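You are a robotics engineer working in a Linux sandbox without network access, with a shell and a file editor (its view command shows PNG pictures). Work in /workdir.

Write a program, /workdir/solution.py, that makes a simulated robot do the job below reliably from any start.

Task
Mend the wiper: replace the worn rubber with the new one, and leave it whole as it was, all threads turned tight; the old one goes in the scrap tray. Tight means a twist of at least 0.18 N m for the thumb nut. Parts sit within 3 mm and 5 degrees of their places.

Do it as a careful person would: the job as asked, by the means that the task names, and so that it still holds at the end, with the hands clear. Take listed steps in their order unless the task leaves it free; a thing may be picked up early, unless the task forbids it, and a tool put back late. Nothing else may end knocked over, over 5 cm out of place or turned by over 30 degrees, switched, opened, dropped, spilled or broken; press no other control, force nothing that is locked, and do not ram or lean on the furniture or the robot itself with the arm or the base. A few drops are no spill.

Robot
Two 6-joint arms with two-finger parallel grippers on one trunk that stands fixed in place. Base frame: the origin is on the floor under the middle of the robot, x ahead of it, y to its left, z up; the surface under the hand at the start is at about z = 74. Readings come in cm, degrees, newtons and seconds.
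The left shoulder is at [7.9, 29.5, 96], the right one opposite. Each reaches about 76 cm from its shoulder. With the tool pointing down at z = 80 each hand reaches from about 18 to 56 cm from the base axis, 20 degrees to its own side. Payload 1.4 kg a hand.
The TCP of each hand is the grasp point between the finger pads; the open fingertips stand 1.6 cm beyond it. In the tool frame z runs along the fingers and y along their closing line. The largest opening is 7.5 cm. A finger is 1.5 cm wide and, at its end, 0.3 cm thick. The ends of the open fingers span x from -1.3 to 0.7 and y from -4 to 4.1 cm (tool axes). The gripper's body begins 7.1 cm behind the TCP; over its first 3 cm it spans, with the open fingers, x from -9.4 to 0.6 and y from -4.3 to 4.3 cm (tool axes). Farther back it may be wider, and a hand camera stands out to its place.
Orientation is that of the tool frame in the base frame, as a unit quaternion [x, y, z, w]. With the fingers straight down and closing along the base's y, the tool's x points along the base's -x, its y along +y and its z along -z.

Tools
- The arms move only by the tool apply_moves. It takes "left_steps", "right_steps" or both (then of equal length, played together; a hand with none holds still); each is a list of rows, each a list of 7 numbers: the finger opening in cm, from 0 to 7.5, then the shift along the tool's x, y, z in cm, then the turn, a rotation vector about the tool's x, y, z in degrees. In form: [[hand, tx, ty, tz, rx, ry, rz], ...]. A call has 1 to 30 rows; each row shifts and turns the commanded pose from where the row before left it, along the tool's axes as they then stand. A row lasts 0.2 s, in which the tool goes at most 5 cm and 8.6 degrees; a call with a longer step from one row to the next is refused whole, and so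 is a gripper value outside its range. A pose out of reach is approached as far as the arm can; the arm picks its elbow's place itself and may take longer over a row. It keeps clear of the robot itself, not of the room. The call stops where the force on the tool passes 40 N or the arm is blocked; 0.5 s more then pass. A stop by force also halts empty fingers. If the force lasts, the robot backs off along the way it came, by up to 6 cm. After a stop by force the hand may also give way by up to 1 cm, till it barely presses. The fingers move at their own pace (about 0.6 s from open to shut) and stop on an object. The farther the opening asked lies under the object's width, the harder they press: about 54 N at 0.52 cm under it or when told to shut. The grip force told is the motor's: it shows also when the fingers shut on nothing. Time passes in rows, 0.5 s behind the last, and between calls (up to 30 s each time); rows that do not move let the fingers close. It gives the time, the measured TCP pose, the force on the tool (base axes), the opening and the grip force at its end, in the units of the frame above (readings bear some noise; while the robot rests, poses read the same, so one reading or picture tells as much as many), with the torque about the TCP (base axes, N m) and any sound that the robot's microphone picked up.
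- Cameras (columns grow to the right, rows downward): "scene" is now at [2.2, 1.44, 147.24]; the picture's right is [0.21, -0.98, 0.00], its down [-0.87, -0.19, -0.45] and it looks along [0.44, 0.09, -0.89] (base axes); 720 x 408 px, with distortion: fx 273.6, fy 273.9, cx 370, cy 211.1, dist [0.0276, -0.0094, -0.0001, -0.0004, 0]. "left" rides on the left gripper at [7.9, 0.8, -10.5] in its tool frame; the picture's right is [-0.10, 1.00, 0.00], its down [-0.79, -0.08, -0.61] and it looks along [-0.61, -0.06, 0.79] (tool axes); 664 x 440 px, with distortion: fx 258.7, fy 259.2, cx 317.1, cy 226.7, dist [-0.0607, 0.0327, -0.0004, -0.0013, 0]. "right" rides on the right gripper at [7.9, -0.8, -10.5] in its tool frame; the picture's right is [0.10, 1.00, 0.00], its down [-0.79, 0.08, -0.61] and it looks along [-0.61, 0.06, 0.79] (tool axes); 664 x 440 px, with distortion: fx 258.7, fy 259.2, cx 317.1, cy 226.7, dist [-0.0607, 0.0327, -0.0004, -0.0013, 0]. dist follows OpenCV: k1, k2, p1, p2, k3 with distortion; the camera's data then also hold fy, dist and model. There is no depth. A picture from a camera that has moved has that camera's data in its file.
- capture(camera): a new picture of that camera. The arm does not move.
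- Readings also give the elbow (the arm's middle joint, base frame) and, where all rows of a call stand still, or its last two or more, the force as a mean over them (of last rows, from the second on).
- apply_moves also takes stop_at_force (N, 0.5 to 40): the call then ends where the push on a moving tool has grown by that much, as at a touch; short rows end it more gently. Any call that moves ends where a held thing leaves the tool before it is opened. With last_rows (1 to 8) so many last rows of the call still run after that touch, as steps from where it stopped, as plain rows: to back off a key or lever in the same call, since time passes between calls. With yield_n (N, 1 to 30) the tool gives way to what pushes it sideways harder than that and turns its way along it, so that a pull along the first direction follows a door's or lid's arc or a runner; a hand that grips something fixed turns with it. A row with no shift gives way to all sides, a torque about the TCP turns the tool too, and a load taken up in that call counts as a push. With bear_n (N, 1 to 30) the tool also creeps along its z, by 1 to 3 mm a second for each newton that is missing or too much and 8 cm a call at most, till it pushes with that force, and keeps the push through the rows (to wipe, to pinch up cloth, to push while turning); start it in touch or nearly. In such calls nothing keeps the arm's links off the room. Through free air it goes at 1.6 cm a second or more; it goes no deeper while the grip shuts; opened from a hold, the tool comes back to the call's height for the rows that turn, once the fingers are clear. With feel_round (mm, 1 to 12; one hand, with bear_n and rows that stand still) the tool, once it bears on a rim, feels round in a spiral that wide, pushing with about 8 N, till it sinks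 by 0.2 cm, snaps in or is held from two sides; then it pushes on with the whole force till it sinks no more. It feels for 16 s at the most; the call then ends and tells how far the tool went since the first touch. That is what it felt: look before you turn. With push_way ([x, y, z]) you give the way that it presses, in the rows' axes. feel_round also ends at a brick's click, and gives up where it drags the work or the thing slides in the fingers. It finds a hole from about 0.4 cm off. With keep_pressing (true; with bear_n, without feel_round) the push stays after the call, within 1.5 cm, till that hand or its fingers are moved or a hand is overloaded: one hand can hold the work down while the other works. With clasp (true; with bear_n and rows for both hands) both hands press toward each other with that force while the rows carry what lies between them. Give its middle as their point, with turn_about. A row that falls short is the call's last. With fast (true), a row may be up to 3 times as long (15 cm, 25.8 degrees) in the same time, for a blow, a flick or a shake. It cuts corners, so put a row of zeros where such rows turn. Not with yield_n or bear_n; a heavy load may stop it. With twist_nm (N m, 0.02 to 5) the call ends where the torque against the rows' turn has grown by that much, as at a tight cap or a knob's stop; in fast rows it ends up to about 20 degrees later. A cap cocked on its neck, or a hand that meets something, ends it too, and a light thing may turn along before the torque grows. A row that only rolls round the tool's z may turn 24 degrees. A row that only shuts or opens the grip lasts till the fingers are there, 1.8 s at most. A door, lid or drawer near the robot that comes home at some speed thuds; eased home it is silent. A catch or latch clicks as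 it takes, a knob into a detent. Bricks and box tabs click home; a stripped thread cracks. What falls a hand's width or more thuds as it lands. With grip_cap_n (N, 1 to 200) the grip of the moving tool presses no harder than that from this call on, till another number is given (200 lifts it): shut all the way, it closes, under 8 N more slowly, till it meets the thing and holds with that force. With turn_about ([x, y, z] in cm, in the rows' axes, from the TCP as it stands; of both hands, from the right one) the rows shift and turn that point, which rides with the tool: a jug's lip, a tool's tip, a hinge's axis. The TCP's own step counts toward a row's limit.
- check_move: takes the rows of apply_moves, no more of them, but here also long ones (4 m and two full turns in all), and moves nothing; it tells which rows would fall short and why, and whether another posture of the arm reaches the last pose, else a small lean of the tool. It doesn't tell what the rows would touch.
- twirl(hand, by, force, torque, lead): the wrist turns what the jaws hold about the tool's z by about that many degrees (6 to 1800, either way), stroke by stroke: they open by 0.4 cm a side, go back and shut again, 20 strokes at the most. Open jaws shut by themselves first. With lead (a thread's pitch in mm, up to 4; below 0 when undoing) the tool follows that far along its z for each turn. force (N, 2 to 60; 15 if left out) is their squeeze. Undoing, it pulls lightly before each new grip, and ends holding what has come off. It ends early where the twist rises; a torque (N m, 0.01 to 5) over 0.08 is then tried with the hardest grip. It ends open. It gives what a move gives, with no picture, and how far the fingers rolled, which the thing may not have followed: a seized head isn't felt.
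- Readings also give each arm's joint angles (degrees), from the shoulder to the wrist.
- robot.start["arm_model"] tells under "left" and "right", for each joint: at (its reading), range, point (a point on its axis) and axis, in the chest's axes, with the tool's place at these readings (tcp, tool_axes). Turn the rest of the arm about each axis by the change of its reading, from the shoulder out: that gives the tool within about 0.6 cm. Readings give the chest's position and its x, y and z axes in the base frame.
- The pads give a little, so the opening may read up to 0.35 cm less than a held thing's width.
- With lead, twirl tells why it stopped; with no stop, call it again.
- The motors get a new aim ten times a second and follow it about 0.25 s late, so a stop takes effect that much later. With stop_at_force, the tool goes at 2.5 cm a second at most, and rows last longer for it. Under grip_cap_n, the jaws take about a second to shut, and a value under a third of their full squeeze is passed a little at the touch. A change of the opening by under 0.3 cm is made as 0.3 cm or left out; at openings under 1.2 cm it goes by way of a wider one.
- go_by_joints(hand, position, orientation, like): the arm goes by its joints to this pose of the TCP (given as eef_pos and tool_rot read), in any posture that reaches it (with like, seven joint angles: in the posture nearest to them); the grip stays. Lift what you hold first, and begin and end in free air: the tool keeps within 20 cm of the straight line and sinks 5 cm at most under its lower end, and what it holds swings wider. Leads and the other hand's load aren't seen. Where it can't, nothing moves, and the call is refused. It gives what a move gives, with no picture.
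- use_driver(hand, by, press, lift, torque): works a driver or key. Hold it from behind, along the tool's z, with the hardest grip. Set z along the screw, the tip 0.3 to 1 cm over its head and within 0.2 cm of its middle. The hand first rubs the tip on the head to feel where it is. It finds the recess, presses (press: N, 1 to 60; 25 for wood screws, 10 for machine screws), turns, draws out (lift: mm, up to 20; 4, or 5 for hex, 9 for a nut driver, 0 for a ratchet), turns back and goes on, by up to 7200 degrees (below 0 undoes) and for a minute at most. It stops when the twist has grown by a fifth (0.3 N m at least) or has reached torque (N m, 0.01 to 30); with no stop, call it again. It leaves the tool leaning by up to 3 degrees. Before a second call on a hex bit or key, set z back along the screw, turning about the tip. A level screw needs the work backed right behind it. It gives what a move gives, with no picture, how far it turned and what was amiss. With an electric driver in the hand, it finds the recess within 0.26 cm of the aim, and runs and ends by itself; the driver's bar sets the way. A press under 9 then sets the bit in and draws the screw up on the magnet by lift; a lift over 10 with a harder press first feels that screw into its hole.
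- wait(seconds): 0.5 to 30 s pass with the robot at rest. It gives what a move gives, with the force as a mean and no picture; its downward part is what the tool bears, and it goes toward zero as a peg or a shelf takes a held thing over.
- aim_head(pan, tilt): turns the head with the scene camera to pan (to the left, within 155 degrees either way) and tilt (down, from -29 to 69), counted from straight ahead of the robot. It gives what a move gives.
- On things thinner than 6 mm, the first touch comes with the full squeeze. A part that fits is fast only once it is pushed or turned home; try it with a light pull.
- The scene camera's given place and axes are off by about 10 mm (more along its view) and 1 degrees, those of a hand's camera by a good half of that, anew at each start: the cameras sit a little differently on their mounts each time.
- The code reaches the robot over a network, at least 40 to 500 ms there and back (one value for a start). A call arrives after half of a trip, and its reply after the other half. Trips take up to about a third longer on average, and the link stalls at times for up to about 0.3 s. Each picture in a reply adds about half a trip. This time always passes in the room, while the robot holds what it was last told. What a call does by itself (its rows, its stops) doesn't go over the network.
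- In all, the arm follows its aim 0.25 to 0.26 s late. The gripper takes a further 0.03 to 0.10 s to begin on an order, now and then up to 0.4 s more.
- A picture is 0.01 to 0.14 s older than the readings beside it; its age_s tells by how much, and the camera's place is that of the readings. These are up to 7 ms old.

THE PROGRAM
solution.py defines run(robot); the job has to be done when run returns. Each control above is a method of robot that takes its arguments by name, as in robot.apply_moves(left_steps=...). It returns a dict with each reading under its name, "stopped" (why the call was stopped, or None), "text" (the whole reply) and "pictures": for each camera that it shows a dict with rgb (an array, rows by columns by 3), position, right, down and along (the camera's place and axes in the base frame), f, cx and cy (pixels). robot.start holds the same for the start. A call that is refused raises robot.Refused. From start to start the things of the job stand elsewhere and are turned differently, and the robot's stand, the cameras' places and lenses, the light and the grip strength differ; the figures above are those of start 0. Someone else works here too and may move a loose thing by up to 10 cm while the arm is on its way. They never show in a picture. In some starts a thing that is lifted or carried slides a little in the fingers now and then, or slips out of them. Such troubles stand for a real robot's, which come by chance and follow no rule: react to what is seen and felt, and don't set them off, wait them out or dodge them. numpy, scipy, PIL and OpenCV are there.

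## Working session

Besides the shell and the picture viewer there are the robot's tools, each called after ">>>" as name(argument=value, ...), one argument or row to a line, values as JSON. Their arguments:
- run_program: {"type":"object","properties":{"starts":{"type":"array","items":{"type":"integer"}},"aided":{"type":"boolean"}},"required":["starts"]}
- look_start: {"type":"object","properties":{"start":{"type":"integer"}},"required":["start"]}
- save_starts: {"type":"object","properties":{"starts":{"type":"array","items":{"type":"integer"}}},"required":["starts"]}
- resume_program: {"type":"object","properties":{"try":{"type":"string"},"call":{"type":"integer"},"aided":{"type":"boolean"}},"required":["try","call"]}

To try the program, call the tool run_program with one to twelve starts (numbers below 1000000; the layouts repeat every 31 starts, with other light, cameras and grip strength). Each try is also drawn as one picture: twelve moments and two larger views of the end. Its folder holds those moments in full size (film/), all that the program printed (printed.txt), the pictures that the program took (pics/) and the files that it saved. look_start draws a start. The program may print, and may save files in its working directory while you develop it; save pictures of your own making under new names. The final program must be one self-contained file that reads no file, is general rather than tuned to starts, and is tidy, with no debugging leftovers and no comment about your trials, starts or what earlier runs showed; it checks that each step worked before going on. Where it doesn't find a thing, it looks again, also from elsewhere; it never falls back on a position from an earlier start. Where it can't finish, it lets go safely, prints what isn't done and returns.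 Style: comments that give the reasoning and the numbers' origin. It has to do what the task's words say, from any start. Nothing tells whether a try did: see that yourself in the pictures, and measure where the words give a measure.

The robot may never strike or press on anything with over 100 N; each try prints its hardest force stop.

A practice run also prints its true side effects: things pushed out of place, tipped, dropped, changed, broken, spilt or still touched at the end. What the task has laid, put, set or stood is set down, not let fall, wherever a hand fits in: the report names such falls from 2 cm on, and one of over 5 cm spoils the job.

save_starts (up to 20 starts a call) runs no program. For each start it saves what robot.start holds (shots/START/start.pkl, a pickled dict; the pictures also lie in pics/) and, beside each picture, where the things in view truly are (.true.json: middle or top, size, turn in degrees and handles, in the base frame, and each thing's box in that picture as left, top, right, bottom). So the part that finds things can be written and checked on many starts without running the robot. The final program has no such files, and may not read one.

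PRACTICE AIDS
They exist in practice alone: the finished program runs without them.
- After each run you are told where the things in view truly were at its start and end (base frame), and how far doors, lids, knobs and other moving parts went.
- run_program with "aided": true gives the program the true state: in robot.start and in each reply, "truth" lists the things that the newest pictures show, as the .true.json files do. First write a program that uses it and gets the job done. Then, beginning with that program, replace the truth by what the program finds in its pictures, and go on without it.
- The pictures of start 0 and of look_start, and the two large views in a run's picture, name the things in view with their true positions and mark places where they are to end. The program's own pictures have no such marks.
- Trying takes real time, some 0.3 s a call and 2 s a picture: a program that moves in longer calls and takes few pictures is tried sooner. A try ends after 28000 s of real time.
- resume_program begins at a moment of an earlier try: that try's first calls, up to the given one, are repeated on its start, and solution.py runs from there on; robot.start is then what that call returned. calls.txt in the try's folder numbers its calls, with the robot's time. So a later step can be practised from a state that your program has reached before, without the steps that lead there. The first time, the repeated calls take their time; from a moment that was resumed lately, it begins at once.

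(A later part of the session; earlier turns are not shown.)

```bash
cd /workdir && sed -n 1060,1520p solution.py
```

```text
    def land(self, held, goal, within, press=4.0):
        """Nod the frame `held` down on the goal and so far beyond that it presses with this force
        if something is there. Returns the height over the goal at which it came to rest."""
        self.poise(held, goal, HOVER, within)
        lever = self.jacobian(self.q)[2, 1]
        depth = press * np.degrees(lever) / 100 / STIFFNESS[1] * lever
        self.nod(goal[2, 3] - depth - (self.pose @ held)[2, 3])
        return (self.pose @ held)[2, 3] - goal[2, 3]

    # --- the hand's camera ---

    def picture(self):
        return self.robot.capture(camera=self.name)["pictures"][self.name]

    def look(self):
        view = View(self.picture(), self.pose @ self.mount)
        view.usable &= ~hand_outline(view, self.mount, self.width)
        return view


# ---------------------------------------------------------------------------------------------
# Finding, taking and putting things
# ---------------------------------------------------------------------------------------------

CARRY = 4.7         # loads and fingertips travel this high: just over the nuts, the tallest things
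ELBOWS = (48, 28)   # the least bend of the elbow: as wished, and if nothing else reaches
LEAST_ELBOW = 20    # ... and if a thing turns out to lie a little farther off than planned
TIP = 40            # the most pitch; the hand's heel or its camera then nearly meets the table ...
SWEEP = np.array([[-16, -6.5, 0], [14, 6.5, 0]])    # ... somewhere in this box round the fingertips
ROOM = 2.0          # the jaws open this much wider than what they are to take

# How far a thing may lie from its guessed pose: shift and turn, in its own axes.
LOOSE = (2, 2, 1.5, 4, 4, 6)            # before the arm has learnt its offsets
FAIR = (1.5, 1.5, 0.5, 1, 1, 5)         # after that
CLOSE = (1, 1, 0.1, 0.3, 0.3, 3)        # flat on the table where the arm has learnt them
TOUCHED = (1, 1, 0.1, 1, 1, 3)          # when its height has been felt
IN_JAWS = (0.5, 0.2, 0.3, 2, 4, 2)
FALLEN = (2, 2, 1.5, 12, 12, 8)
SEEN = 0.55         # share of a shape's edges that a true fit finds; false ones stay under 0.45

# Tolerances (shift and turn) of a grasp that has to be exact, and of one at the end of the reach.
EXACT, ROUGH = (0.15, 0.15, 0.1, 1.2, 1.2, 1.5), (0.4, 0.4, 0.3, 2.5, 2.5, 3)


def grasps(box, low, most_lean=9, most_offset=8):
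    """Ways to take a long box across its width, plainest first, as tool poses in its frame.

    The lowest point of the fingers comes to the height `low`. Pitch and an offset along the box
    gain reach at no risk; a lean twists the thing, so it comes last.
    """
    most_offset = min(most_offset, box[1, 0] // 2 * 2)
    ways = itertools.product(np.arange(-most_offset, most_offset + 1, 2), range(-30, 21, 10),
                             range(-most_lean, most_lean + 1, 3), (0, 180))
    for offset, pitch, lean, yaw in sorted(ways, key=lambda w: abs(w[0]) / 2 + abs(w[1]) / 10 + abs(w[2])):
        lift = np.abs(np.sin(np.radians([pitch, lean]))) @ [0.6, (np.ptp(box[:, 1]) + ROOM) / 2]
        yield down((offset, box.mean(0)[1], low + lift), yaw, pitch, lean) @ shift(z=-FINGERTIP)


class Bench:
    """The two arms and the things on the table."""

    def __init__(self, robot):
        self.robot = robot
        self.arms = self.left, self.right = Arm(robot, "left"), Arm(robot, "right")
        self.worn, self.new = Rubber("worn rubber", "orange", ORANGE), Rubber("new rubber", "green", GREEN)
        self.wiper, self.bar, self.tray = Wiper(self.worn), Bar(), Tray()
        self.board = Thing("board", BOARD, "wood or green")
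        self.nuts = {u: Nut() for u in STUDS}
        self.head_error, self.table_edge = np.zeros(3), None
        self.mishaps = 0        # in the step at hand

    def others(self, thing):
        """The other things that lie on the table by themselves."""
        things = [self.wiper, self.tray, self.board, self.new, self.worn, self.bar, *self.nuts.values()]
        return [other for other in things if other is not thing and other.pose is not None]

    def twins(self, thing):
        """Places of things that look the same as this one."""
        if not isinstance(thing, Nut):
            return []
        return [other.middle for other in self.others(thing) if isinstance(other, Nut)] + \
            [apply(self.wiper.pose, (u, 0, 0)) for u in self.wiper.nuts]

    # --- getting about ---

    def travel(self, arm, goal, low=None):
        """Up until everything is cleared, over, and down; a load hangs `low` under the TCP."""
        if not arm.anchored:
            arm.anchor()
        # Friction lets a plain move sag by a centimetre. A load goes low instead, and exactly.
        height = TABLE + CARRY + (FINGERTIP + 1.5 if low is None else low)
        over = [raised(T, max(0, height - T[2, 3])) for T in (arm.pose, goal)]
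        if low is None and np.abs(gap(arm.pose, goal)[[0, 1, 5]] / [2, 2, 15]).max() < 1 and \
                goal[2, 3] < arm.pose[2, 3] - 1:
            arrived = arm.glide(goal, 0.8)      # nearly straight down
        elif low is None:
            arrived = arm.move(*over, goal)
        else:
            arrived = (arm.glide(over[0], 0.8, rest=False)
                       and arm.follow(arm.way(arm.q, over[1], 2.0, 10), rest=False)
                       and arm.glide(goal, 0.8))
        if not arrived:
            raise Stuck(f"the {arm.name} arm is stopped on its way")

    def park(self, arm):
        """Out to its own side, clear of the other arm and of the head's view."""
        if not arm.parked:
            self.travel(arm, down((26, 34 * arm.side, 93), 15 * arm.side))
            arm.parked = True

    def use(self, arm):
        self.park(self.right if arm is self.left else self.left)
        if arm.parked:
            arm.parked = arm.anchored = False
        return arm

    def nearest_arms(self, p):
        return sorted(self.arms, key=lambda arm: np.linalg.norm(p[:2] - arm.base))

    def viewpoint(self, arm, target, height, swing=0, pitches=(0, -10, -20, -30, -40, 10, 20)):
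        """A tool pose with the camera this high over the target, which shows ahead of the fingers."""
        yaw = arm.bearing(target) + swing
        for pitch in pitches:
            back = height * np.tan(np.radians(20 - pitch))
            T = down(apply(lying(target, yaw), (-back, 0, height)), yaw, pitch) @ shift(*-arm.mount[:3, 3])
            if arm.reaches(T):
                return T
        return None

    # --- finding ---

    def survey(self, *things):
        """Find the things with the head's camera, to within 2 or 3 cm."""
        for arm in self.arms:
            self.park(arm)
        missing = [thing for thing in things if thing.patches]
        for pan in (0, 25, -25):
            if not missing:
                return
            self.robot.aim_head(pan=pan, tilt=62)
            view = View(self.robot.capture(camera="scene")["pictures"]["scene"])
            view.camera = shift(*self.head_error) @ view.camera
            if self.table_edge is None:
                self.table_edge = Plan(view, 0).near_edge()
            for thing in list(missing):
                score, place, yaw = Plan(view, thing.face).search(
                    thing.patches, thing.yaws(0, 180, 6), avoid=self.twins(thing))
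                if score > 0.3:
                    thing.pose = thing.on_table(place, yaw)
                    missing.remove(thing)
        if missing:
            raise Stuck(f"the {missing[0].name} is nowhere to be seen")

    def guesses(self, view, thing, any_way):
        """Lists of poses that the thing may have: where it was, then farther and farther off."""
        last = levelled(thing.pose)
        yield thing.likenesses(thing.pose, any_way) if thing.fallen or any_way else [last]
        if not thing.patches:
            yield [scan(view, thing.shape, last, 2, 4)]
            yield [scan(view, thing.shape, last, 12, 30)]
            return
        table = thing.laid(last)[2, 3]
        for span, step in ((9, 3), (180, 6)):
            poses = []
            for z in table + np.array([0, 1.5, 3]) if thing.fallen else [last[2, 3]]:
                _, place, yaw = Plan(view, thing.face + z - table).search(
                    thing.patches, thing.yaws(yaw_of(last), span, step), last[:2, 3], self.twins(thing))
                poses += thing.likenesses(lying((*place, z), yaw), any_way)
            yield poses

    def sight(self, arm, thing, spread=FAIR, view=None, any_way=False):
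        """Look from where the hand is and update the thing's pose. Returns the fit, or None.
        With `any_way` a rubber may lie either way round, and a nut on any side."""
        view, fits, fitter = view or arm.look(), [], Fit if isinstance(thing, Nut) else best_fit
        spread = FALLEN if thing.fallen else spread
        for guesses in self.guesses(view, thing, any_way):
            fits += [fitter(view, thing.shape, guess, spread) for guess in guesses]
            for fit, twin in itertools.product(fits, self.twins(thing)):
                if np.linalg.norm(fit.pose[:2, 3] - twin[:2]) < 3.5:
                    fit.share = fit.merit = 0
            fit = max(fits, key=lambda fit: fit.merit)
            if fit.share > 0.75:
                break
        if fit.share < SEEN:
            return None
        if fitter is best_fit and fit.covariance[0, 0] > 0.6 ** 2:
            # Neither end is in sight, so lengthwise it stays where it was.
            fit.pose = fit.pose @ shift((inverse(fit.pose) @ thing.pose)[0, 3])
        thing.seen_at(fit.pose, view.camera[:3, 3])
        return fit

    def find(self, arm, thing, spread=FAIR):
        """Go and look at a thing: where it was, then from other sides, then with the head."""
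        for again in (False, True):
            may_have_tumbled = isinstance(thing, Nut) and (thing.fallen or again)
            if again:
                self.survey(thing)
                thing.fallen = thing.fallen or may_have_tumbled
            for height, swing in ((thing.eye_height, 0), (28, 40), (28, -40)):
                T = self.viewpoint(arm, thing.middle, height, swing)
                if T is not None:
                    self.travel(self.use(arm), T)
                    if self.sight(arm, thing, spread, any_way=may_have_tumbled or thing.lopsided):
                        if may_have_tumbled:
                            self.examine(arm, thing)
                        return
        raise Stuck(f"the {arm.name} hand cannot find the {thing.name}")

    def examine(self, arm, nut):
        """From high up a nut looks the same either way up; from close by and aslant its neck
        shows. It counts as standing on the table only if two such looks agree."""
        poses = [self.viewpoint(arm, nut.middle, 14, swing, (-20, -30)) for swing in (0, 60, -60, 120, -120)]
        for T in [T for T in poses if T is not None][:2]:
            self.travel(arm, T)
            nut.fallen = True
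            seen = self.sight(arm, nut, any_way=True)
            if seen and nut.fallen:
                return

    def track_wiper(self, arm, view=None, top=0.0):
        """Follow the small shifts that the work gives the wiper, which lies `top` over the table."""
        self.wiper.pose = raised(self.wiper.laid(self.wiper.pose), top)
        if not self.sight(arm, self.wiper, CLOSE, view):
            raise Stuck(f"the {arm.name} hand has lost sight of the wiper")
        self.wiper.pose = levelled(self.wiper.pose)

    def calibrate(self, arm, poses):
        """Learn the arm's joint offsets: seen from any pose, the wiper has to lie at one place,
        flat on the table."""
        sightings, start = [], self.wiper.laid(self.wiper.pose)
        x = np.r_[arm.offsets, arm.rise, np.zeros(3)]

        def wiper(x):
            return moved(start, np.r_[x[7:9], 0, 0, 0, x[9]])

        def misfit(x):
            # The wrist's readings are the least sure; the table's height is good to a few mm.
            errors = [weight @ to_vector(inverse(raised(arm.chain(q + x[:6])[0], x[6]) @ seen) @ wiper(x))
                      for q, seen, weight in sightings]
            return np.concatenate(errors + [x[:7] / [1, 1.5, 2, 3, 3, 3, 0.3]])

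        for T in poses:
            self.travel(arm, T)
            arm.relax()
            fit = self.sight(arm, self.wiper, LOOSE)
            if fit:
                # Besides the fit's own error, the links bend by some tenths of a mm and a degree.
                spread = fit.covariance + np.diag([0.04, 0.04, 0.04, 0.3, 0.3, 0.15]) ** 2
                sightings.append((arm.q, inverse(arm.pose) @ fit.pose,
                                  np.linalg.cholesky(np.linalg.inv(spread)).T))
                x = least_squares(misfit, x, loss="soft_l1").x
                arm.offsets, arm.rise, self.wiper.pose = x[:6], x[6], wiper(x)
        if len(sightings) < len(poses) / 2:
            raise Stuck(f"the {arm.name} hand's camera does not make out the wiper")

    def free_places(self, thing, wish, yaw, room, least=0.5):
        """Poses that leave at least this much between a thing and the others, those first that
        are near the wish and have that much room."""
        places = list(itertools.product(np.arange(22, 47), wish[1] + np.arange(-18, 19)))
        poses = [thing.on_table(p, yaw) for p in places]
        free = np.minimum(clearance(thing.box, poses, self.others(thing)),
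                          [apply(pose, thing.corners)[:, 0].min() - self.table_edge for pose in poses])
        cost = np.linalg.norm(np.array(places) - wish, axis=1) + 10 * np.maximum(0, room - free)
        return [poses[k] for k in np.argsort(cost) if free[k] > least]

    # --- taking and putting ---

    def take(self, arm, thing, grasp, box, within, force=FULL_GRIP, touch=False, spread=FAIR):
        """Close the jaws on this box of a thing, with two looks at it on the way down."""
        width = np.ptp(box[:, 1])
        arm.opening = width + ROOM
        for height in (6, 2):
            if not arm.reaches(raised(thing.pose @ grasp, height), LEAST_ELBOW):
                raise Stuck(f"the {thing.name} lies out of the {arm.name} arm's reach")
            self.travel(self.use(arm), raised(thing.pose @ grasp, height))
            before = thing.middle
            if not self.sight(arm, thing, spread):
                raise Stuck(f"the {thing.name} is no longer where it was")
        if np.linalg.norm(thing.middle - before) > 1.5:
            raise Stuck(f"the {thing.name} has just been moved")
        arm.glide(raised(thing.pose @ grasp, HOVER * touch))
        if touch:
            self.touch_down(arm, thing, grasp, within)
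        else:
            arm.settle(thing.pose @ grasp, within)
        arm.grip(force)
        if abs(arm.width - width) > 0.45:
            raise Stuck(f"the {arm.name} hand has missed the {thing.name}")
        arm.held = inverse(arm.pose) @ thing.pose

    def touch_down(self, arm, thing, grasp, within):
        """Land the open fingertips beside the thing. That tells its height, and with the height
        known one picture tells its place; if that is off, land anew."""
        for again in range(3):
            if again:
                arm.nod(HOVER)
            thing.pose = raised(thing.pose, arm.land(np.eye(4), thing.pose @ grasp, within))
            if not self.sight(arm, thing, TOUCHED):
                thing.fallen = True
                raise Stuck(f"the fingers have not come down beside the {thing.name}")
            if (np.abs(gap(arm.pose, thing.pose @ grasp)[:2]) < 0.1 + np.array(within[:2])).all():
                return

    def let_go(self, arm):
        arm.load = arm.held = None
        arm.relax()
        if not arm.opening:
            arm.open(min(arm.width + 1.4, WIDE_OPEN))
        if arm.pose[2, 3] < TABLE + 8:
            arm.glide(raised(arm.pose, 3.0), 0.8)

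    def check_load(self, arm):
        """See how the load sits in the fingers now, for it may have slid. Returns the view."""
        view, shape = arm.look(), arm.load.gripped(arm.width)
        if not arm.holds_load:
            raise Stuck(f"the {arm.load.name} has slipped out")
        fits = [Fit(view, shape, arm.pose @ arm.held, IN_JAWS)]
        if fits[0].share < 0.75:
            fits += [Fit(view, shape, arm.pose @ shift(x, 0, z) @ turn(y=pitch) @ arm.held, IN_JAWS)
                     for x, z, pitch in itertools.product((-0.8, 0, 0.8), (0, 0.5), (-10, 0, 10))]
        fit = max(fits, key=lambda fit: fit.merit * (1.2 if fit is fits[0] else 1))
        if fit.share > SEEN:
            arm.held = inverse(arm.pose) @ fit.pose
        view.hide(arm.pose @ arm.held, arm.load.box)
        return view

    def lift(self, arm, thing, height):
        """Lift what the jaws have closed on, which now is the arm's load."""
        arm.load, thing.pose, thing.fallen = thing, None, False
        arm.glide(raised(arm.pose, height))
        return self.check_load(arm)

    def carry(self, arm, pose):
        low = arm.pose[2, 3] - apply(arm.pose @ arm.held, arm.load.corners)[:, 2].min()
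        self.travel(arm, pose @ inverse(arm.held), low)

    def holds_well(self, arm, pose, grasp, elbow=ELBOWS[0]):
        return arm.reaches(pose @ grasp, elbow) and arm.reaches(raised(pose @ grasp, 6), elbow)

    def reachable(self, arm, places):
        """The first of the places that the arm can bring its load to."""
        return first((place for elbow, place in itertools.product((*ELBOWS, LEAST_ELBOW), places)
                      if self.holds_well(arm, place, inverse(arm.held), elbow)),
                     f"there is no place within reach for the {arm.load.name}")

    def put(self, arm, places):
        """Set the load down at one of the places. Aiming 4 mm too deep presses with about 3 N."""
        thing, place = arm.load, self.reachable(arm, places)
        self.carry(arm, raised(place, 1.0))
        self.check_load(arm)
        arm.glide(raised(place @ inverse(arm.held), -0.4), rest=False)
        pose = arm.pose @ arm.held
        thing.pose, thing.fallen = lying((*pose[:2, 3], place[2, 3]), yaw_of(pose)), thing.tumbled
        self.let_go(arm)

    def resting_places(self, arm, thing):
        """Free places on the arm's own side from which it can take a strip as it is to be fitted."""
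        grasp, places = thing.fitting_grasp(arm), []
        for turned in (0, 30 * arm.side, -30 * arm.side):
            poses = self.free_places(thing, (32, 27 * arm.side), -90 + turned, 2.5)
            places += itertools.islice((pose for pose in poses if self.holds_well(arm, pose, grasp)), 1)
        return places

    def nut_places(self, arm, nut):
        """Where to put down a held nut. A tumbled one goes where the hand has room to tip."""
        lack = "there is no room for a nut"
        if not nut.tumbled:
            poses = [arm.facing(pose) for pose in self.free_places(nut, (28, 17 * arm.side), 0, 3.5)]
            pose = first((pose for pose in poses if self.holds_well(arm, pose, nut.fitting_grasp(arm))), lack)
            return [pose @ turn(z=swing - yaw_of(arm.held)) for swing in (0, 45, -45)]
        yaw, pitch = 90 * arm.side, nut.righting_pitch(arm.held)
        hand = Thing("tipped hand", SWEEP, None)
        p = first(self.free_places(hand, (32, 30 * arm.side), yaw, 2.0), lack)[:3, 3]
        poses = [down(p, yaw, np.clip(pitch, -most, most)) @ arm.held for most in (TIP, 35, 30, 20)]
        return [shift(*[p[0], p[1], nut.lying_height(T)] - apply(T, NUT_MIDDLE)) @ T for T in poses]

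    def lay_aside(self, arm):
        places = self.nut_places if isinstance(arm.load, Nut) else self.resting_places
        self.put(arm, places(arm, arm.load))

    def one_of(self, choices, lack):
        """The best of the choices; after mishaps a later one, so as not to repeat them."""
        return first(list(itertools.islice(choices, self.mishaps + 1))[::-1], lack)

    def choose_grasp(self, arm, pose, choices, places):
        """A grasp with which the arm reaches a thing at this pose and at one of the places."""
        return self.one_of((grasp for here, there, grasp in itertools.product(ELBOWS, ELBOWS, choices)
                            if self.holds_well(arm, pose, grasp, here)
                            and any(self.holds_well(arm, place, grasp, there) for place in places)),
                           f"the {arm.name} arm does not reach far enough")

    def pick_up_for(self, arm, thing, places):
        """Take a loose thing in whichever way lets the arm bring it to one of the places."""
        choices = grasps(thing.box, thing.box[0, 2] + 0.2 * thing.fallen)
        grasp = self.choose_grasp(arm, thing.pose, choices, places)
        self.take(arm, thing, grasp, thing.box, ROUGH, touch=not thing.fallen)
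        self.lift(arm, thing, 1.5)

    def pick_up_stray_nut(self, arm, nut):
        """Take a nut across its head, wherever and however it lies.

        A tumbled nut is righted by tipping the hand one way to take it and the other way to put
        it down. Each time that turns it by up to 80 degrees: from upside down on to its edge,
        and from there upright. Beside the wiper the jaws had best close along its side.
        """
        beside = abs(apply(inverse(self.wiper.pose), nut.middle)[0]) < WHOLE[1, 0]
        best_yaw = yaw_of(self.wiper.pose) + 90 * beside - yaw_of(nut.pose)
        yaws = best_yaw + np.arange(0, 360, 30) if abs(nut.axis[2]) > 0.94 else \
            np.degrees(np.arctan2(nut.axis[1], nut.axis[0])) + np.array([0, 180])
        ranked = []
        for yaw, pitch in itertools.product(yaws, range(-TIP, TIP + 1, 10)):
            grasp = down((0, 0, NUT_HEAD[0]), yaw, pitch) @ shift(z=-FINGERTIP)
            roomy = clearance(SWEEP, [nut.pose @ turn(z=yaw)], self.others(nut))[0] > 0
            left = max(0, abs(nut.righting_pitch(inverse(grasp))) - TIP) if roomy else 180
            if roomy or abs(pitch) <= 20:
                ranked.append((3 * left + abs(pitch) + 30 * abs(np.sin(np.radians(yaw - best_yaw))), grasp))
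        grasp = self.one_of((grasp for _, grasp in sorted(ranked, key=lambda entry: entry[0])
                             if self.holds_well(arm, nut.pose, grasp, ELBOWS[1])),
                            f"the {arm.name} nut lies out of reach")
        self.take(arm, nut, grasp, NUT, ROUGH)
        self.lift(arm, nut, 1.5)

    def sweep_out(self, arm, nut):
        """The fingers cannot get round a nut that has fallen into the gap between bar and grip, so
        they push it out at the nearer end. With a pitch of -20 their wedge fits into that gap."""
        x = apply(inverse(self.wiper.pose), nut.middle)[0]
        way, middle = np.copysign(1, x), (BAR[1, 1] + GRIP[0, 1]) / 2
        yaw = self.one_of((yaw for yaw in (0, 180) if arm.reaches(
            self.wiper.pose @ down((x, middle, 3), yaw + 90, -20), ELBOWS[1])), "the nut lies out of reach")
        begin, end = (down((u, middle, 1.4), yaw + 90, -20) @ shift(z=-FINGERTIP)
                      for u in (x - 3 * way, 13 * way))
        arm.opening = 0.0
        self.travel(arm, raised(self.wiper.pose @ begin, 4))
        self.track_wiper(arm)
        arm.glide(self.wiper.pose @ begin)
        arm.glide(self.wiper.pose @ end)
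        nut.pose = self.wiper.pose @ shift(15 * way, middle)
        self.let_go(arm)

    def pick_up(self, arm, thing):
        """Take a loose thing as it is to be fitted. If it lies too far off or askew for that,
        first lay it down near the hand."""
        fitting = thing.fitting_grasp(arm)
        for _ in range(5):
            self.find(arm, thing)
            if isinstance(thing, Nut) and not thing.fallen:
                thing.pose = arm.facing(thing.pose)
            crowded = isinstance(thing, Nut) and clearance(NUT, [thing.pose], [self.wiper])[0] < 1.5
            if not (thing.fallen or crowded) and self.holds_well(arm, thing.pose, fitting):
                self.take(arm, thing, fitting, thing.box, EXACT, touch=True)
                self.lift(arm, thing, 1.5)
                return
            if isinstance(thing, Nut) and self.wiper.has_in_gap(thing):
                self.sweep_out(arm, thing)
                thing.fallen = True
                continue
            if isinstance(thing, Nut):
                self.pick_up_stray_nut(arm, thing)
            else:
                self.pick_up_for(arm, thing, self.resting_places(arm, thing))
            self.lay_aside(arm)
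```

```bash
cd /workdir && sed -n 1520,1990p solution.py
```

```text
            self.lay_aside(arm)
            thing.fallen = isinstance(thing, Nut)       # till it is seen to be upright
        raise Stuck(f"the {thing.name} does not come to lie within reach")

    def free_hands(self):
        """After a mishap: set down what is still held, and note where a lost thing has fallen."""
        for arm in self.arms:
            if arm.holds_load:
                with contextlib.suppress(Stuck, self.robot.Refused):
                    self.lay_aside(arm)
            if arm.load:
                thing, pose, held = arm.load, arm.pose @ arm.held, arm.holds_load
                thing.pose, thing.fallen, arm.load = thing.laid(pose), True, None
                if held:
                    arm.sink(pose[2, 3] - thing.pose[2, 3])
            if not arm.parked:
                self.let_go(arm)


# ---------------------------------------------------------------------------------------------
# The job
# ---------------------------------------------------------------------------------------------

STROKE = 105        # a stroke rolls from -105 to 105; the last joint ends at 118
PITCH = 0.1         # of the studs' thread
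THREAD = 6 * 360 + 30   # a nut comes free six turns from its seat; the fingers slip a little
NUT_GRIP = 2.1      # TCP over a nut's foot: the fingertips then stay 0.5 cm over the bar
NUT_OPEN = 4.4
TIGHT = 0.33        # the 0.18 N m asked for, and the 0.15 that friction adds to a reading at most
ATTEMPTS = 10       # at each step

# Tolerances of a landing on the studs. The holes find them from 1 mm off.
ON_STUDS, ON_STUD = (0.04, 0.04, 0.2, 1, 0.6, 0.25), (0.03, 0.03, 0.2, 1, 1, 8)
SUNK = -0.24        # a landing ends within 0.17 cm of the tips' height, or 0.4 cm lower in the holes


class Job(Bench):
    def __init__(self, robot):
        super().__init__(robot)
        self.first_place = self.work_place = self.measurer = None

    def steps(self):
        def for_nuts(text, step):
            return [(text.format(self.arm_for(u).name), lambda u=u: step(u)) for u in STUDS[::-1]]

        return [("find the things", self.get_ready),
                ("look at the wiper", self.measure_wiper),
                ("bring the wiper near", self.bring_wiper),
                *for_nuts("take off the {} nut", self.take_off_nut),
                ("take off the clamp bar", self.take_off_bar),
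                ("put the worn rubber in the scrap tray", self.scrap_worn_rubber),
                ("fit the new rubber", lambda: self.fit_strip(self.right, self.new)),
                ("fit the clamp bar", lambda: self.fit_strip(self.left, self.bar)),
                *for_nuts("screw on the {} nut", self.fit_nut),
                *for_nuts("make sure that the {} nut is tight", self.check_nut),
                ("put the wiper back in its place", self.return_wiper)]

    def arm_for(self, u):
        """At the work place the wiper's x points to the robot's right."""
        return self.left if u < 0 else self.right

    # --- getting ready ---

    def get_ready(self):
        for arm in self.arms:
            self.park(arm)
            fits = [fit_mount(arm.picture(), arm.mount, arm.width)]
            for yaw in (60, -30):       # dark things behind the fingers hide their outline
                if fits[-1][1] < 0.88:
                    arm.move(down(arm.pose[:3, 3], yaw * arm.side))
                    arm.parked = False
                    fits.append(fit_mount(arm.picture(), arm.mount, arm.width))
            mount, share = max(fits, key=lambda fit: fit[1])
            if share < SEEN:
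                raise Stuck(f"the {arm.name} hand's camera does not make out its fingers")
            arm.mount = mount
        self.survey(self.wiper, self.tray, self.new, self.board)

    def look_round(self, arm):
        """Look at the wiper from three sides, which gives the arm a first calibration."""
        poses = [self.viewpoint(arm, self.wiper.middle, 19, swing) for swing in (-45, 45, 0)]
        self.calibrate(arm, [T for T in poses if T is not None])

    def way_to(self, goal):
        """Poses along which the wiper slides to the goal past the other things."""
        start = self.wiper.pose
        change, swing = goal[:3, 3] - start[:3, 3], wrap(yaw_of(goal) - yaw_of(start))
        ways = [[lying(start[:3, 3] + s * change + [0, bend * np.sin(np.pi * s), 0],
                       yaw_of(start) + s ** early * swing) for s in np.linspace(0, 1, 21)]
                for early, bend in itertools.product((1, 0.4, 2.5), (0, -4, 4))]
        others = self.others(self.wiper)
        return min(ways, key=lambda way: np.maximum(0, 1.5 - clearance(WHOLE, way, others)).sum())

    def as_last_seen(self, way):
        """The way from where the wiper was last seen. The two arms see it up to 4 cm and 6 degrees
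        apart; with more it has been moved, unless they disagree like that every time."""
        offset, most = gap(way[0], levelled(self.wiper.pose)), 4.5 + self.mishaps
        if np.linalg.norm(offset[:3]) > most or abs(offset[5]) > 2 * most:
            raise Stuck("the wiper is no longer where it was")
        return [moved(pose, offset) for pose in way]

    def grasp_for_slide(self, way, arms):
        """One of the arms, and a grasp on the grip that it can keep all the way. One finger goes
        right down to the plate, so that even with a lean the other gets under the grip's shoulder."""
        def suits(arm, grasp, elbow):
            poses = [pose @ grasp for pose in way[::4]]
            poses = [raised(poses[0], 6), *poses, raised(poses[-1], 6)]
            return all(arm.reaches(T, elbow) for T in poses) and \
                np.abs(np.diff([arm.posture(T)[ROLL] for T in poses])).max() < 90

        choices = itertools.product(ELBOWS, grasps(GRIP, PLATE[1, 2], 9, 6), arms)
        return self.one_of(((arm, grasp) for elbow, grasp, arm in choices if suits(arm, grasp, elbow)),
                           "the wiper is out of reach")

    def slide_wiper(self, goal):
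        """Slide it to a pose given as the arm that measured it first sees it."""
        for _ in range(4):
            self.find(self.measurer, self.wiper)
            error = gap(self.wiper.pose, goal)
            if np.linalg.norm(error[:2]) < 2 and abs(error[5]) < 10:
                return
            way, far_end = self.way_to(goal), max(self.wiper.pose, goal, key=lambda pose: pose[0, 3])
            arm, grasp = self.grasp_for_slide(way, self.nearest_arms(far_end[:3, 3]))
            if arm is not self.measurer:
                self.find(arm, self.wiper, LOOSE)
                if not arm.offsets.any():
                    self.look_round(arm)
                arm, grasp = self.grasp_for_slide(self.as_last_seen(way), [arm])
            self.take(arm, self.wiper, grasp, GRIP, ROUGH, 30)
            arm.follow([pose @ inverse(arm.held) for pose in self.as_last_seen(way)[1:]])
            self.wiper.pose = levelled(arm.pose @ arm.held)
            self.let_go(arm)
        raise Stuck("the wiper does not slide to its place")

    def measure_wiper(self):
        """Learn where the wiper lies, and by that the errors of the nearer arm and of the head."""
        told = self.wiper.middle
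        self.measurer = self.nearest_arms(told)[0]
        self.find(self.measurer, self.wiper, LOOSE)
        self.look_round(self.measurer)
        self.first_place = self.wiper.pose
        # The hand sees better than the head, unless the wiper has been moved since.
        error = (self.wiper.middle - told) * [1, 1, 0]
        if np.linalg.norm(error) < 4:
            self.head_error = error
            self.table_edge += error[0]
            for thing in self.others(self.wiper):
                thing.pose = shift(*error) @ thing.pose

    def bring_wiper(self):
        """Slide the wiper to where both hands can work on it with the fingers straight down, with
        3 cm of reach to spare, and roll right round without meeting the robot's body. The other
        things' places are known only to 2 cm, so it takes an overlap of more to rule a place out."""
        def suits(pose):
            return pose[0, 3] >= 31 and \
                all(self.holds_well(arm, pose, self.new.fitting_grasp(arm), 58) for arm in self.arms)

        self.work_place = first(filter(suits, self.free_places(self.wiper, (32, 0), -90, 2.0, -2.0)),
                                "there is no room to work on the wiper")
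        self.slide_wiper(self.work_place)

    def find_wiper(self, arm, spread=FAIR):
        """Look at the wiper, and bring it back if it has left the work place."""
        self.find(arm, self.wiper, spread)
        error = gap(self.wiper.pose, self.work_place)
        if np.linalg.norm(error[:2]) > 4 or abs(error[5]) > 15:
            self.bring_wiper()
            self.find(arm, self.wiper, spread)

    def learn_work_place(self, arm, u):
        """Calibrate the arm in the postures that it will work in."""
        self.find_wiper(arm, LOOSE)
        poses = []
        for x, z, roll, pitch in ((u, 12, 0, 10), (u, 7, -100, 0), (u, 7, -35, 0), (u, 7, 35, 0),
                                  (u, 7, 100, 0), (0, 8, 50, -12), (0, 8, -50, -12), (0, 7, -40, 0)):
            p = apply(levelled(self.wiper.pose), (x, 0, z))
            poses.append(down(p, arm.yaw_at_roll(p, roll, pitch), pitch))
        self.calibrate(arm, [T for T in poses if arm.reaches(T, ELBOWS[1])])

    # --- turning nuts ---

    def stroke_ends(self, arm, u):
        p = apply(self.wiper.pose, (u, 0, 5))
        return sorted(arm.yaw_at_roll(p, roll) for roll in (-STROKE, STROKE))

    def grip_nut(self, arm, u, end, force):
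        """Take the nut on its stud, at the first (0) or second (1) end of a stroke.
        Returns the tool's pose as it ought to be."""
        def on_nut():
            height = BAR[1, 2] + self.wiper.nuts[u] + NUT_GRIP
            return down(apply(self.wiper.pose, (u, 0, height)), self.stroke_ends(arm, u)[end])

        arm.open(NUT_OPEN)
        if not arm.anchored or np.linalg.norm(gap(arm.pose, on_nut())[:3]) > 1:
            self.travel(self.use(arm), raised(on_nut(), 3))
            self.track_wiper(arm)
        arm.follow(arm.way(arm.q, on_nut(), 0.5, 15))
        self.track_wiper(arm)
        goal = on_nut()
        if np.linalg.norm(gap(arm.pose, goal)[:3]) > 1:
            raise Stuck("the wiper has shifted under the hand")
        arm.settle(goal, (0.12, 0.12, 0.15, 1.2, 1.2, 5))
        arm.grip(force)
        if abs(arm.width - 2.4) > 0.3:
            self.let_go(arm)
            nut, seat = self.nuts[u], self.wiper.pose @ shift(u, 0, BAR[1, 2] + self.wiper.nuts[u])
            if Fit(arm.look(), nut.shape, seat, FAIR).share < SEEN:     # it is off its stud
                del self.wiper.nuts[u]
                nut.pose, nut.fallen = seat, True
            raise Stuck(f"the {arm.name} hand has missed its nut")
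        return goal

    def turn_nut(self, arm, u, start, angle, press, rest=True):
        """From the tool's pose `start` turn the held nut (above 0 undoes), rising or sinking
        with its thread. Returns the pose that the tool ought to have then."""
        axis, n = self.wiper.pose @ shift(u), int(np.ceil(abs(angle) / 11))
        poses = [axis @ turn(z=a) @ shift(z=PITCH * a / 360) @ inverse(axis) @ start
                 for a in angle * np.arange(1, n + 1) / n]
        arm.follow(poses, press, rest)
        self.wiper.nuts[u] = PITCH / 360 * np.clip(self.wiper.nuts[u] * 360 / PITCH + angle, 0, THREAD)
        return poses[-1]

    def remove_nut(self, arm, u):
        """Unscrew the nut to the end of its thread and lift it off. It is turned on only if it
        does not come, for a free nut may jam on the stud and swing the whole wiper round."""
        for _ in range(30):
            # Breaking it loose takes a firm grip, and a push that holds the wiper on the table.
            undone = self.wiper.nuts[u] * 360 / PITCH
            start = self.grip_nut(arm, u, 0, 25 if undone else FULL_GRIP)
            angle = min(np.ptp(self.stroke_ends(arm, u)), max(THREAD - undone, 30))
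            self.turn_nut(arm, u, start, angle, 2 if undone else 12)
            if undone + angle > THREAD - 10 and self.lift_nut(arm, u):
                return
        raise Stuck(f"the {arm.name} nut does not come free")

    def lift_nut(self, arm, u):
        """Try to lift the nut clear of the stud. A free one gains 0.5 to 1.1 cm on the wiper, one
        that still holds 0.1 cm at the most; that one is set down again."""
        before, tool, height = self.wiper.pose, arm.pose, self.wiper.nuts.pop(u)
        arm.held = inverse(tool) @ before @ shift(u, 0, BAR[1, 2] + height)
        self.sight(arm, self.wiper, LOOSE, self.lift(arm, self.nuts[u], 1.2))
        if (arm.pose - tool)[2, 3] - (self.wiper.pose - before)[2] @ [u, 0, 0, 1] > 0.3:
            self.wiper.pose = self.wiper.laid(self.wiper.pose)
            return True
        arm.glide(tool)
        self.wiper.pose, self.wiper.nuts[u], arm.load = before, height, None
        return False

    def tighten(self, arm, u, most, stride):
        """Turn the nut by `most` degrees at the most. Returns the twist if it got tight.

        It goes by `stride` degrees till it is seated. Then its twist grows by 0.015 N m a degree,
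        so it goes by 4. Sticking joints may fake one high reading, but not two running. Pressing
        with 12 N keeps the wiper from turning along.
        """
        while most > 0:
            pose, left = self.grip_nut(arm, u, 1, FULL_GRIP), np.ptp(self.stroke_ends(arm, u))
            twists = [TIGHT, 0]
            while left > 4 and min(twists[-2:]) < TIGHT:
                step = min(left, 4 if max(twists[-2:]) > TIGHT / 2 else stride)
                pose = self.turn_nut(arm, u, pose, -step, 12, rest=False)
                left, most = left - step, most - step
                twists.append(arm.twist)
            arm.relax()
            if min(twists[-2:]) >= TIGHT:
                self.wiper.nuts[u] = 0.0
                self.let_go(arm)
                return min(twists[-2:])
        return None

    # --- taking it apart ---

    def keep_aside(self, arm, thing):
        """Lay the part down if it is held, and see to it that it lies flat and clear of the wiper."""
        for _ in range(3):
            if arm.load:
                self.lay_aside(arm)
            self.find(arm, thing)
            if not thing.fallen and clearance(thing.box, [thing.pose], [self.wiper])[0] > 1.5:
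                return
            self.pick_up(arm, thing)
        raise Stuck(f"the {thing.name} does not stay where it is put")

    def take_off_nut(self, u):
        arm = self.arm_for(u)
        if u in self.wiper.nuts:
            self.learn_work_place(arm, u)
            self.remove_nut(arm, u)
        self.keep_aside(arm, self.nuts[u])

    def take_off_strip(self, arm, thing, grasp):
        self.wiper.pose = self.wiper.laid(self.wiper.pose)
        self.take(arm, self.wiper, grasp, thing.box, EXACT, spread=CLOSE)
        if arm.width > thing.width + 0.02:      # on the ridge the jaws read 4.55 to 4.6, on rubber 4.2
            raise Stuck("a finger has caught the handle too")
        self.wiper.remove(thing)
        self.lift(arm, thing, STUD_TOP + 0.7 - thing.box[0, 2])

    def take_off_bar(self):
        arm = self.left
        if self.wiper.bar:
            self.find_wiper(arm)
            self.take_off_strip(arm, self.bar, raised(self.bar.fitting_grasp(arm), 0.2))
        self.keep_aside(arm, self.bar)

    def tray_places(self):
        floor = self.tray.laid(self.tray.pose) @ shift(0, -RUBBER.mean(0)[1], TRAY_FLOOR - RUBBER[0, 2])
        return floor, self.worn.reversed(floor)

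    def in_tray(self, arm):
        """Whether the worn rubber is seen to lie on the tray's floor, which ends 0.4 cm inside its rim."""
        self.find(arm, self.worn)
        if not self.sight(arm, self.tray):
            self.find(arm, self.tray)
        corners = apply(inverse(self.tray.pose) @ self.worn.pose, self.worn.corners)
        return (np.abs(corners) < TRAY[1] + 0.2).all()

    def scrap_worn_rubber(self):
        arm = self.left
        if self.wiper.rubber is self.worn:
            self.find(arm, self.tray)
            self.find_wiper(arm)
            choices = grasps(RUBBER, RIDGE + 0.12 + 0.05 * self.mishaps, 0, 4)
            grasp = self.choose_grasp(arm, self.wiper.pose, choices, self.tray_places())
            self.take_off_strip(arm, self.worn, grasp)
        elif self.in_tray(arm):
            return
        else:
            self.pick_up_for(arm, self.worn, self.tray_places())
        self.carry(arm, raised(self.reachable(arm, self.tray_places()), CARRY - TRAY_FLOOR))
        before, seen = self.tray.middle, self.sight(arm, self.tray, view=self.check_load(arm))
        if not seen or np.linalg.norm(self.tray.middle - before) > 2:
            raise Stuck("the scrap tray is no longer where it was")
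        self.put(arm, self.tray_places())
        if not self.in_tray(arm):
            self.worn.fallen = True
            raise Stuck("the worn rubber does not lie in the tray")

    # --- putting it together ---

    def look_past(self, arm, beside, top):
        """Hold the load at the pose `beside` in the wiper's frame, from where the camera sees
        both it and the studs. Errors of the arm and of the camera then cancel."""
        for _ in range(3):
            before = raised(self.wiper.laid(self.wiper.pose), top)
            self.carry(arm, before @ beside)
            arm.relax()
            self.track_wiper(arm, self.check_load(arm), top)
            if np.linalg.norm(gap(before, self.wiper.pose)[:2]) < 0.7:
                return
        raise Stuck("the wiper does not keep still")

    def seek_studs(self, arm, on_top, beside, within):
        """Land the load on the studs' tips (the pose `on_top` in the wiper's frame) until it sinks.

        A first landing well off the holes feels how high the tips are. The others spiral out
        from the aim, a little over 1 mm apart. Returns the pose at which it sank.
        """
        def land(offset, top, within):
            goal = raised(self.wiper.laid(self.wiper.pose), top) @ shift(*offset) @ on_top
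            if np.linalg.norm(gap(arm.pose @ arm.held, goal)[:2]) > 0.7:
                arm.glide(raised(goal, HOVER + 0.3) @ inverse(arm.held))
            rest = arm.land(arm.held, goal, within)
            if np.linalg.norm(gap(arm.pose @ arm.held, goal)[:2]) > 0.6:    # it would sink beside the stud
                arm.anchored = False
                raise Stuck(f"the {arm.name} arm does not follow its aim")
            return goal, rest

        self.look_past(arm, beside, 0.0)
        top = land((0.55, 0), 0.0, 2.5 * np.array(within))[1]
        if top < SUNK:
            raise Stuck(f"the {arm.load.name} has slid off the studs' tips")
        for k in range(20):
            if k % 4 == 0:
                self.look_past(arm, beside, top)
            angle = np.radians(137.5 * k)
            goal, rest = land(0.065 * np.sqrt(k) * np.array([np.cos(angle), np.sin(angle)]), top, within)
            if rest < SUNK:
                return goal
            arm.nod(HOVER - rest)
        raise Stuck(f"the {arm.load.name} does not go on the studs")

    def fit_strip(self, arm, thing):
        if thing.fallen:
            self.keep_aside(arm, thing)
        self.find_wiper(arm)
        self.pick_up(arm, thing)
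        rise = STUD_TOP - thing.box[0, 2]
        beside = shift(-3 * arm.side, -thing.box[1, 1] - 3, rise + 1.1)
        seat = raised(self.seek_studs(arm, shift(z=rise), beside, ON_STUDS), -rise)
        arm.load = None         # the studs have it now
        self.wiper.add(thing)
        arm.glide(raised(seat, -0.3) @ inverse(arm.held), 0.25, rest=False)
        self.let_go(arm)
        if not self.sight(arm, self.wiper) or abs(self.wiper.pose[2, 3] - TABLE) > 0.6:
            self.wiper.remove(thing)
            self.wiper.pose, thing.pose, thing.fallen = seat, seat, True
            raise Stuck(f"the {thing.name} has not gone down on the studs")

    def start_nut(self, arm, u):
        """Set the nut on its stud and give it the first stroke, which takes up the thread."""
        self.pick_up(arm, self.nuts[u])
        end, begin = self.stroke_ends(arm, u)
        on_top = shift(u, 0, STUD_TOP) @ turn(z=begin - yaw_of(self.wiper.pose))
        goal = self.seek_studs(arm, on_top, on_top @ shift(1.5, 0, 1.1), ON_STUD)
        self.wiper.nuts[u] = PITCH * THREAD / 360
        start = raised(goal, BAR[1, 2] + self.wiper.nuts[u] - STUD_TOP) @ inverse(arm.held)
        arm.load = arm.held = None
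        self.turn_nut(arm, u, start, end - begin, 3)

    def fit_nut(self, u):
        arm = self.arm_for(u)
        if self.nuts[u].fallen:
            self.keep_aside(arm, self.nuts[u])
        self.find_wiper(arm)
        if u not in self.wiper.nuts:
            self.start_nut(arm, u)
        while self.wiper.nuts[u] > PITCH:       # whole strokes, up to the last turn
            self.turn_nut(arm, u, self.grip_nut(arm, u, 1, 25), -np.ptp(self.stroke_ends(arm, u)), 4)
        if not self.tighten(arm, u, 3 * 360, 16):
            self.remove_nut(arm, u)
            raise Stuck(f"the {arm.name} nut has not taken up the thread")

    def check_nut(self, u):
        """Tightening one nut may have eased the other."""
        arm = self.arm_for(u)
        if u not in self.wiper.nuts:
            self.fit_nut(u)
        self.find_wiper(arm)
        twist = self.tighten(arm, u, 360, 4)
        if not twist:
            raise Stuck(f"the {arm.name} nut does not get tight")
        print(f"The {arm.name} nut is tight: the hand reads {twist:.2f} N m.")

    def return_wiper(self):
        self.slide_wiper(self.first_place)

    def do(self, step):
        """Attempt a step till it works. Each step starts from what is known of the things, so a
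        new attempt goes on where the last one broke off. Returns what went wrong, if it never did."""
        trouble, self.mishaps = None, 0
        for _ in range(ATTEMPTS):
            try:
                if trouble:
                    print(f"Trying again, because {trouble}.")
                    self.free_hands()
                step()
                return None
            except (Stuck, self.robot.Refused) as error:
                trouble = error
                # A slip comes by chance, and is no reason to try another way.
                self.mishaps += not any(arm.load and not arm.holds_load for arm in self.arms)
        return trouble

    def withdraw(self):
        self.free_hands()
        for arm in self.arms:
            self.park(arm)


def run(robot):
    job = Job(robot)
    steps = job.steps()
    for k, (text, step) in enumerate(steps):
        trouble = job.do(step)
        if trouble:
            print(f"Stopped, because {trouble}. Not done:", "; ".join(text for text, _ in steps[k:]))
            break
    else:
        print("The wiper is mended, and the worn rubber lies in the scrap tray.")
    job.do(job.withdraw)
```

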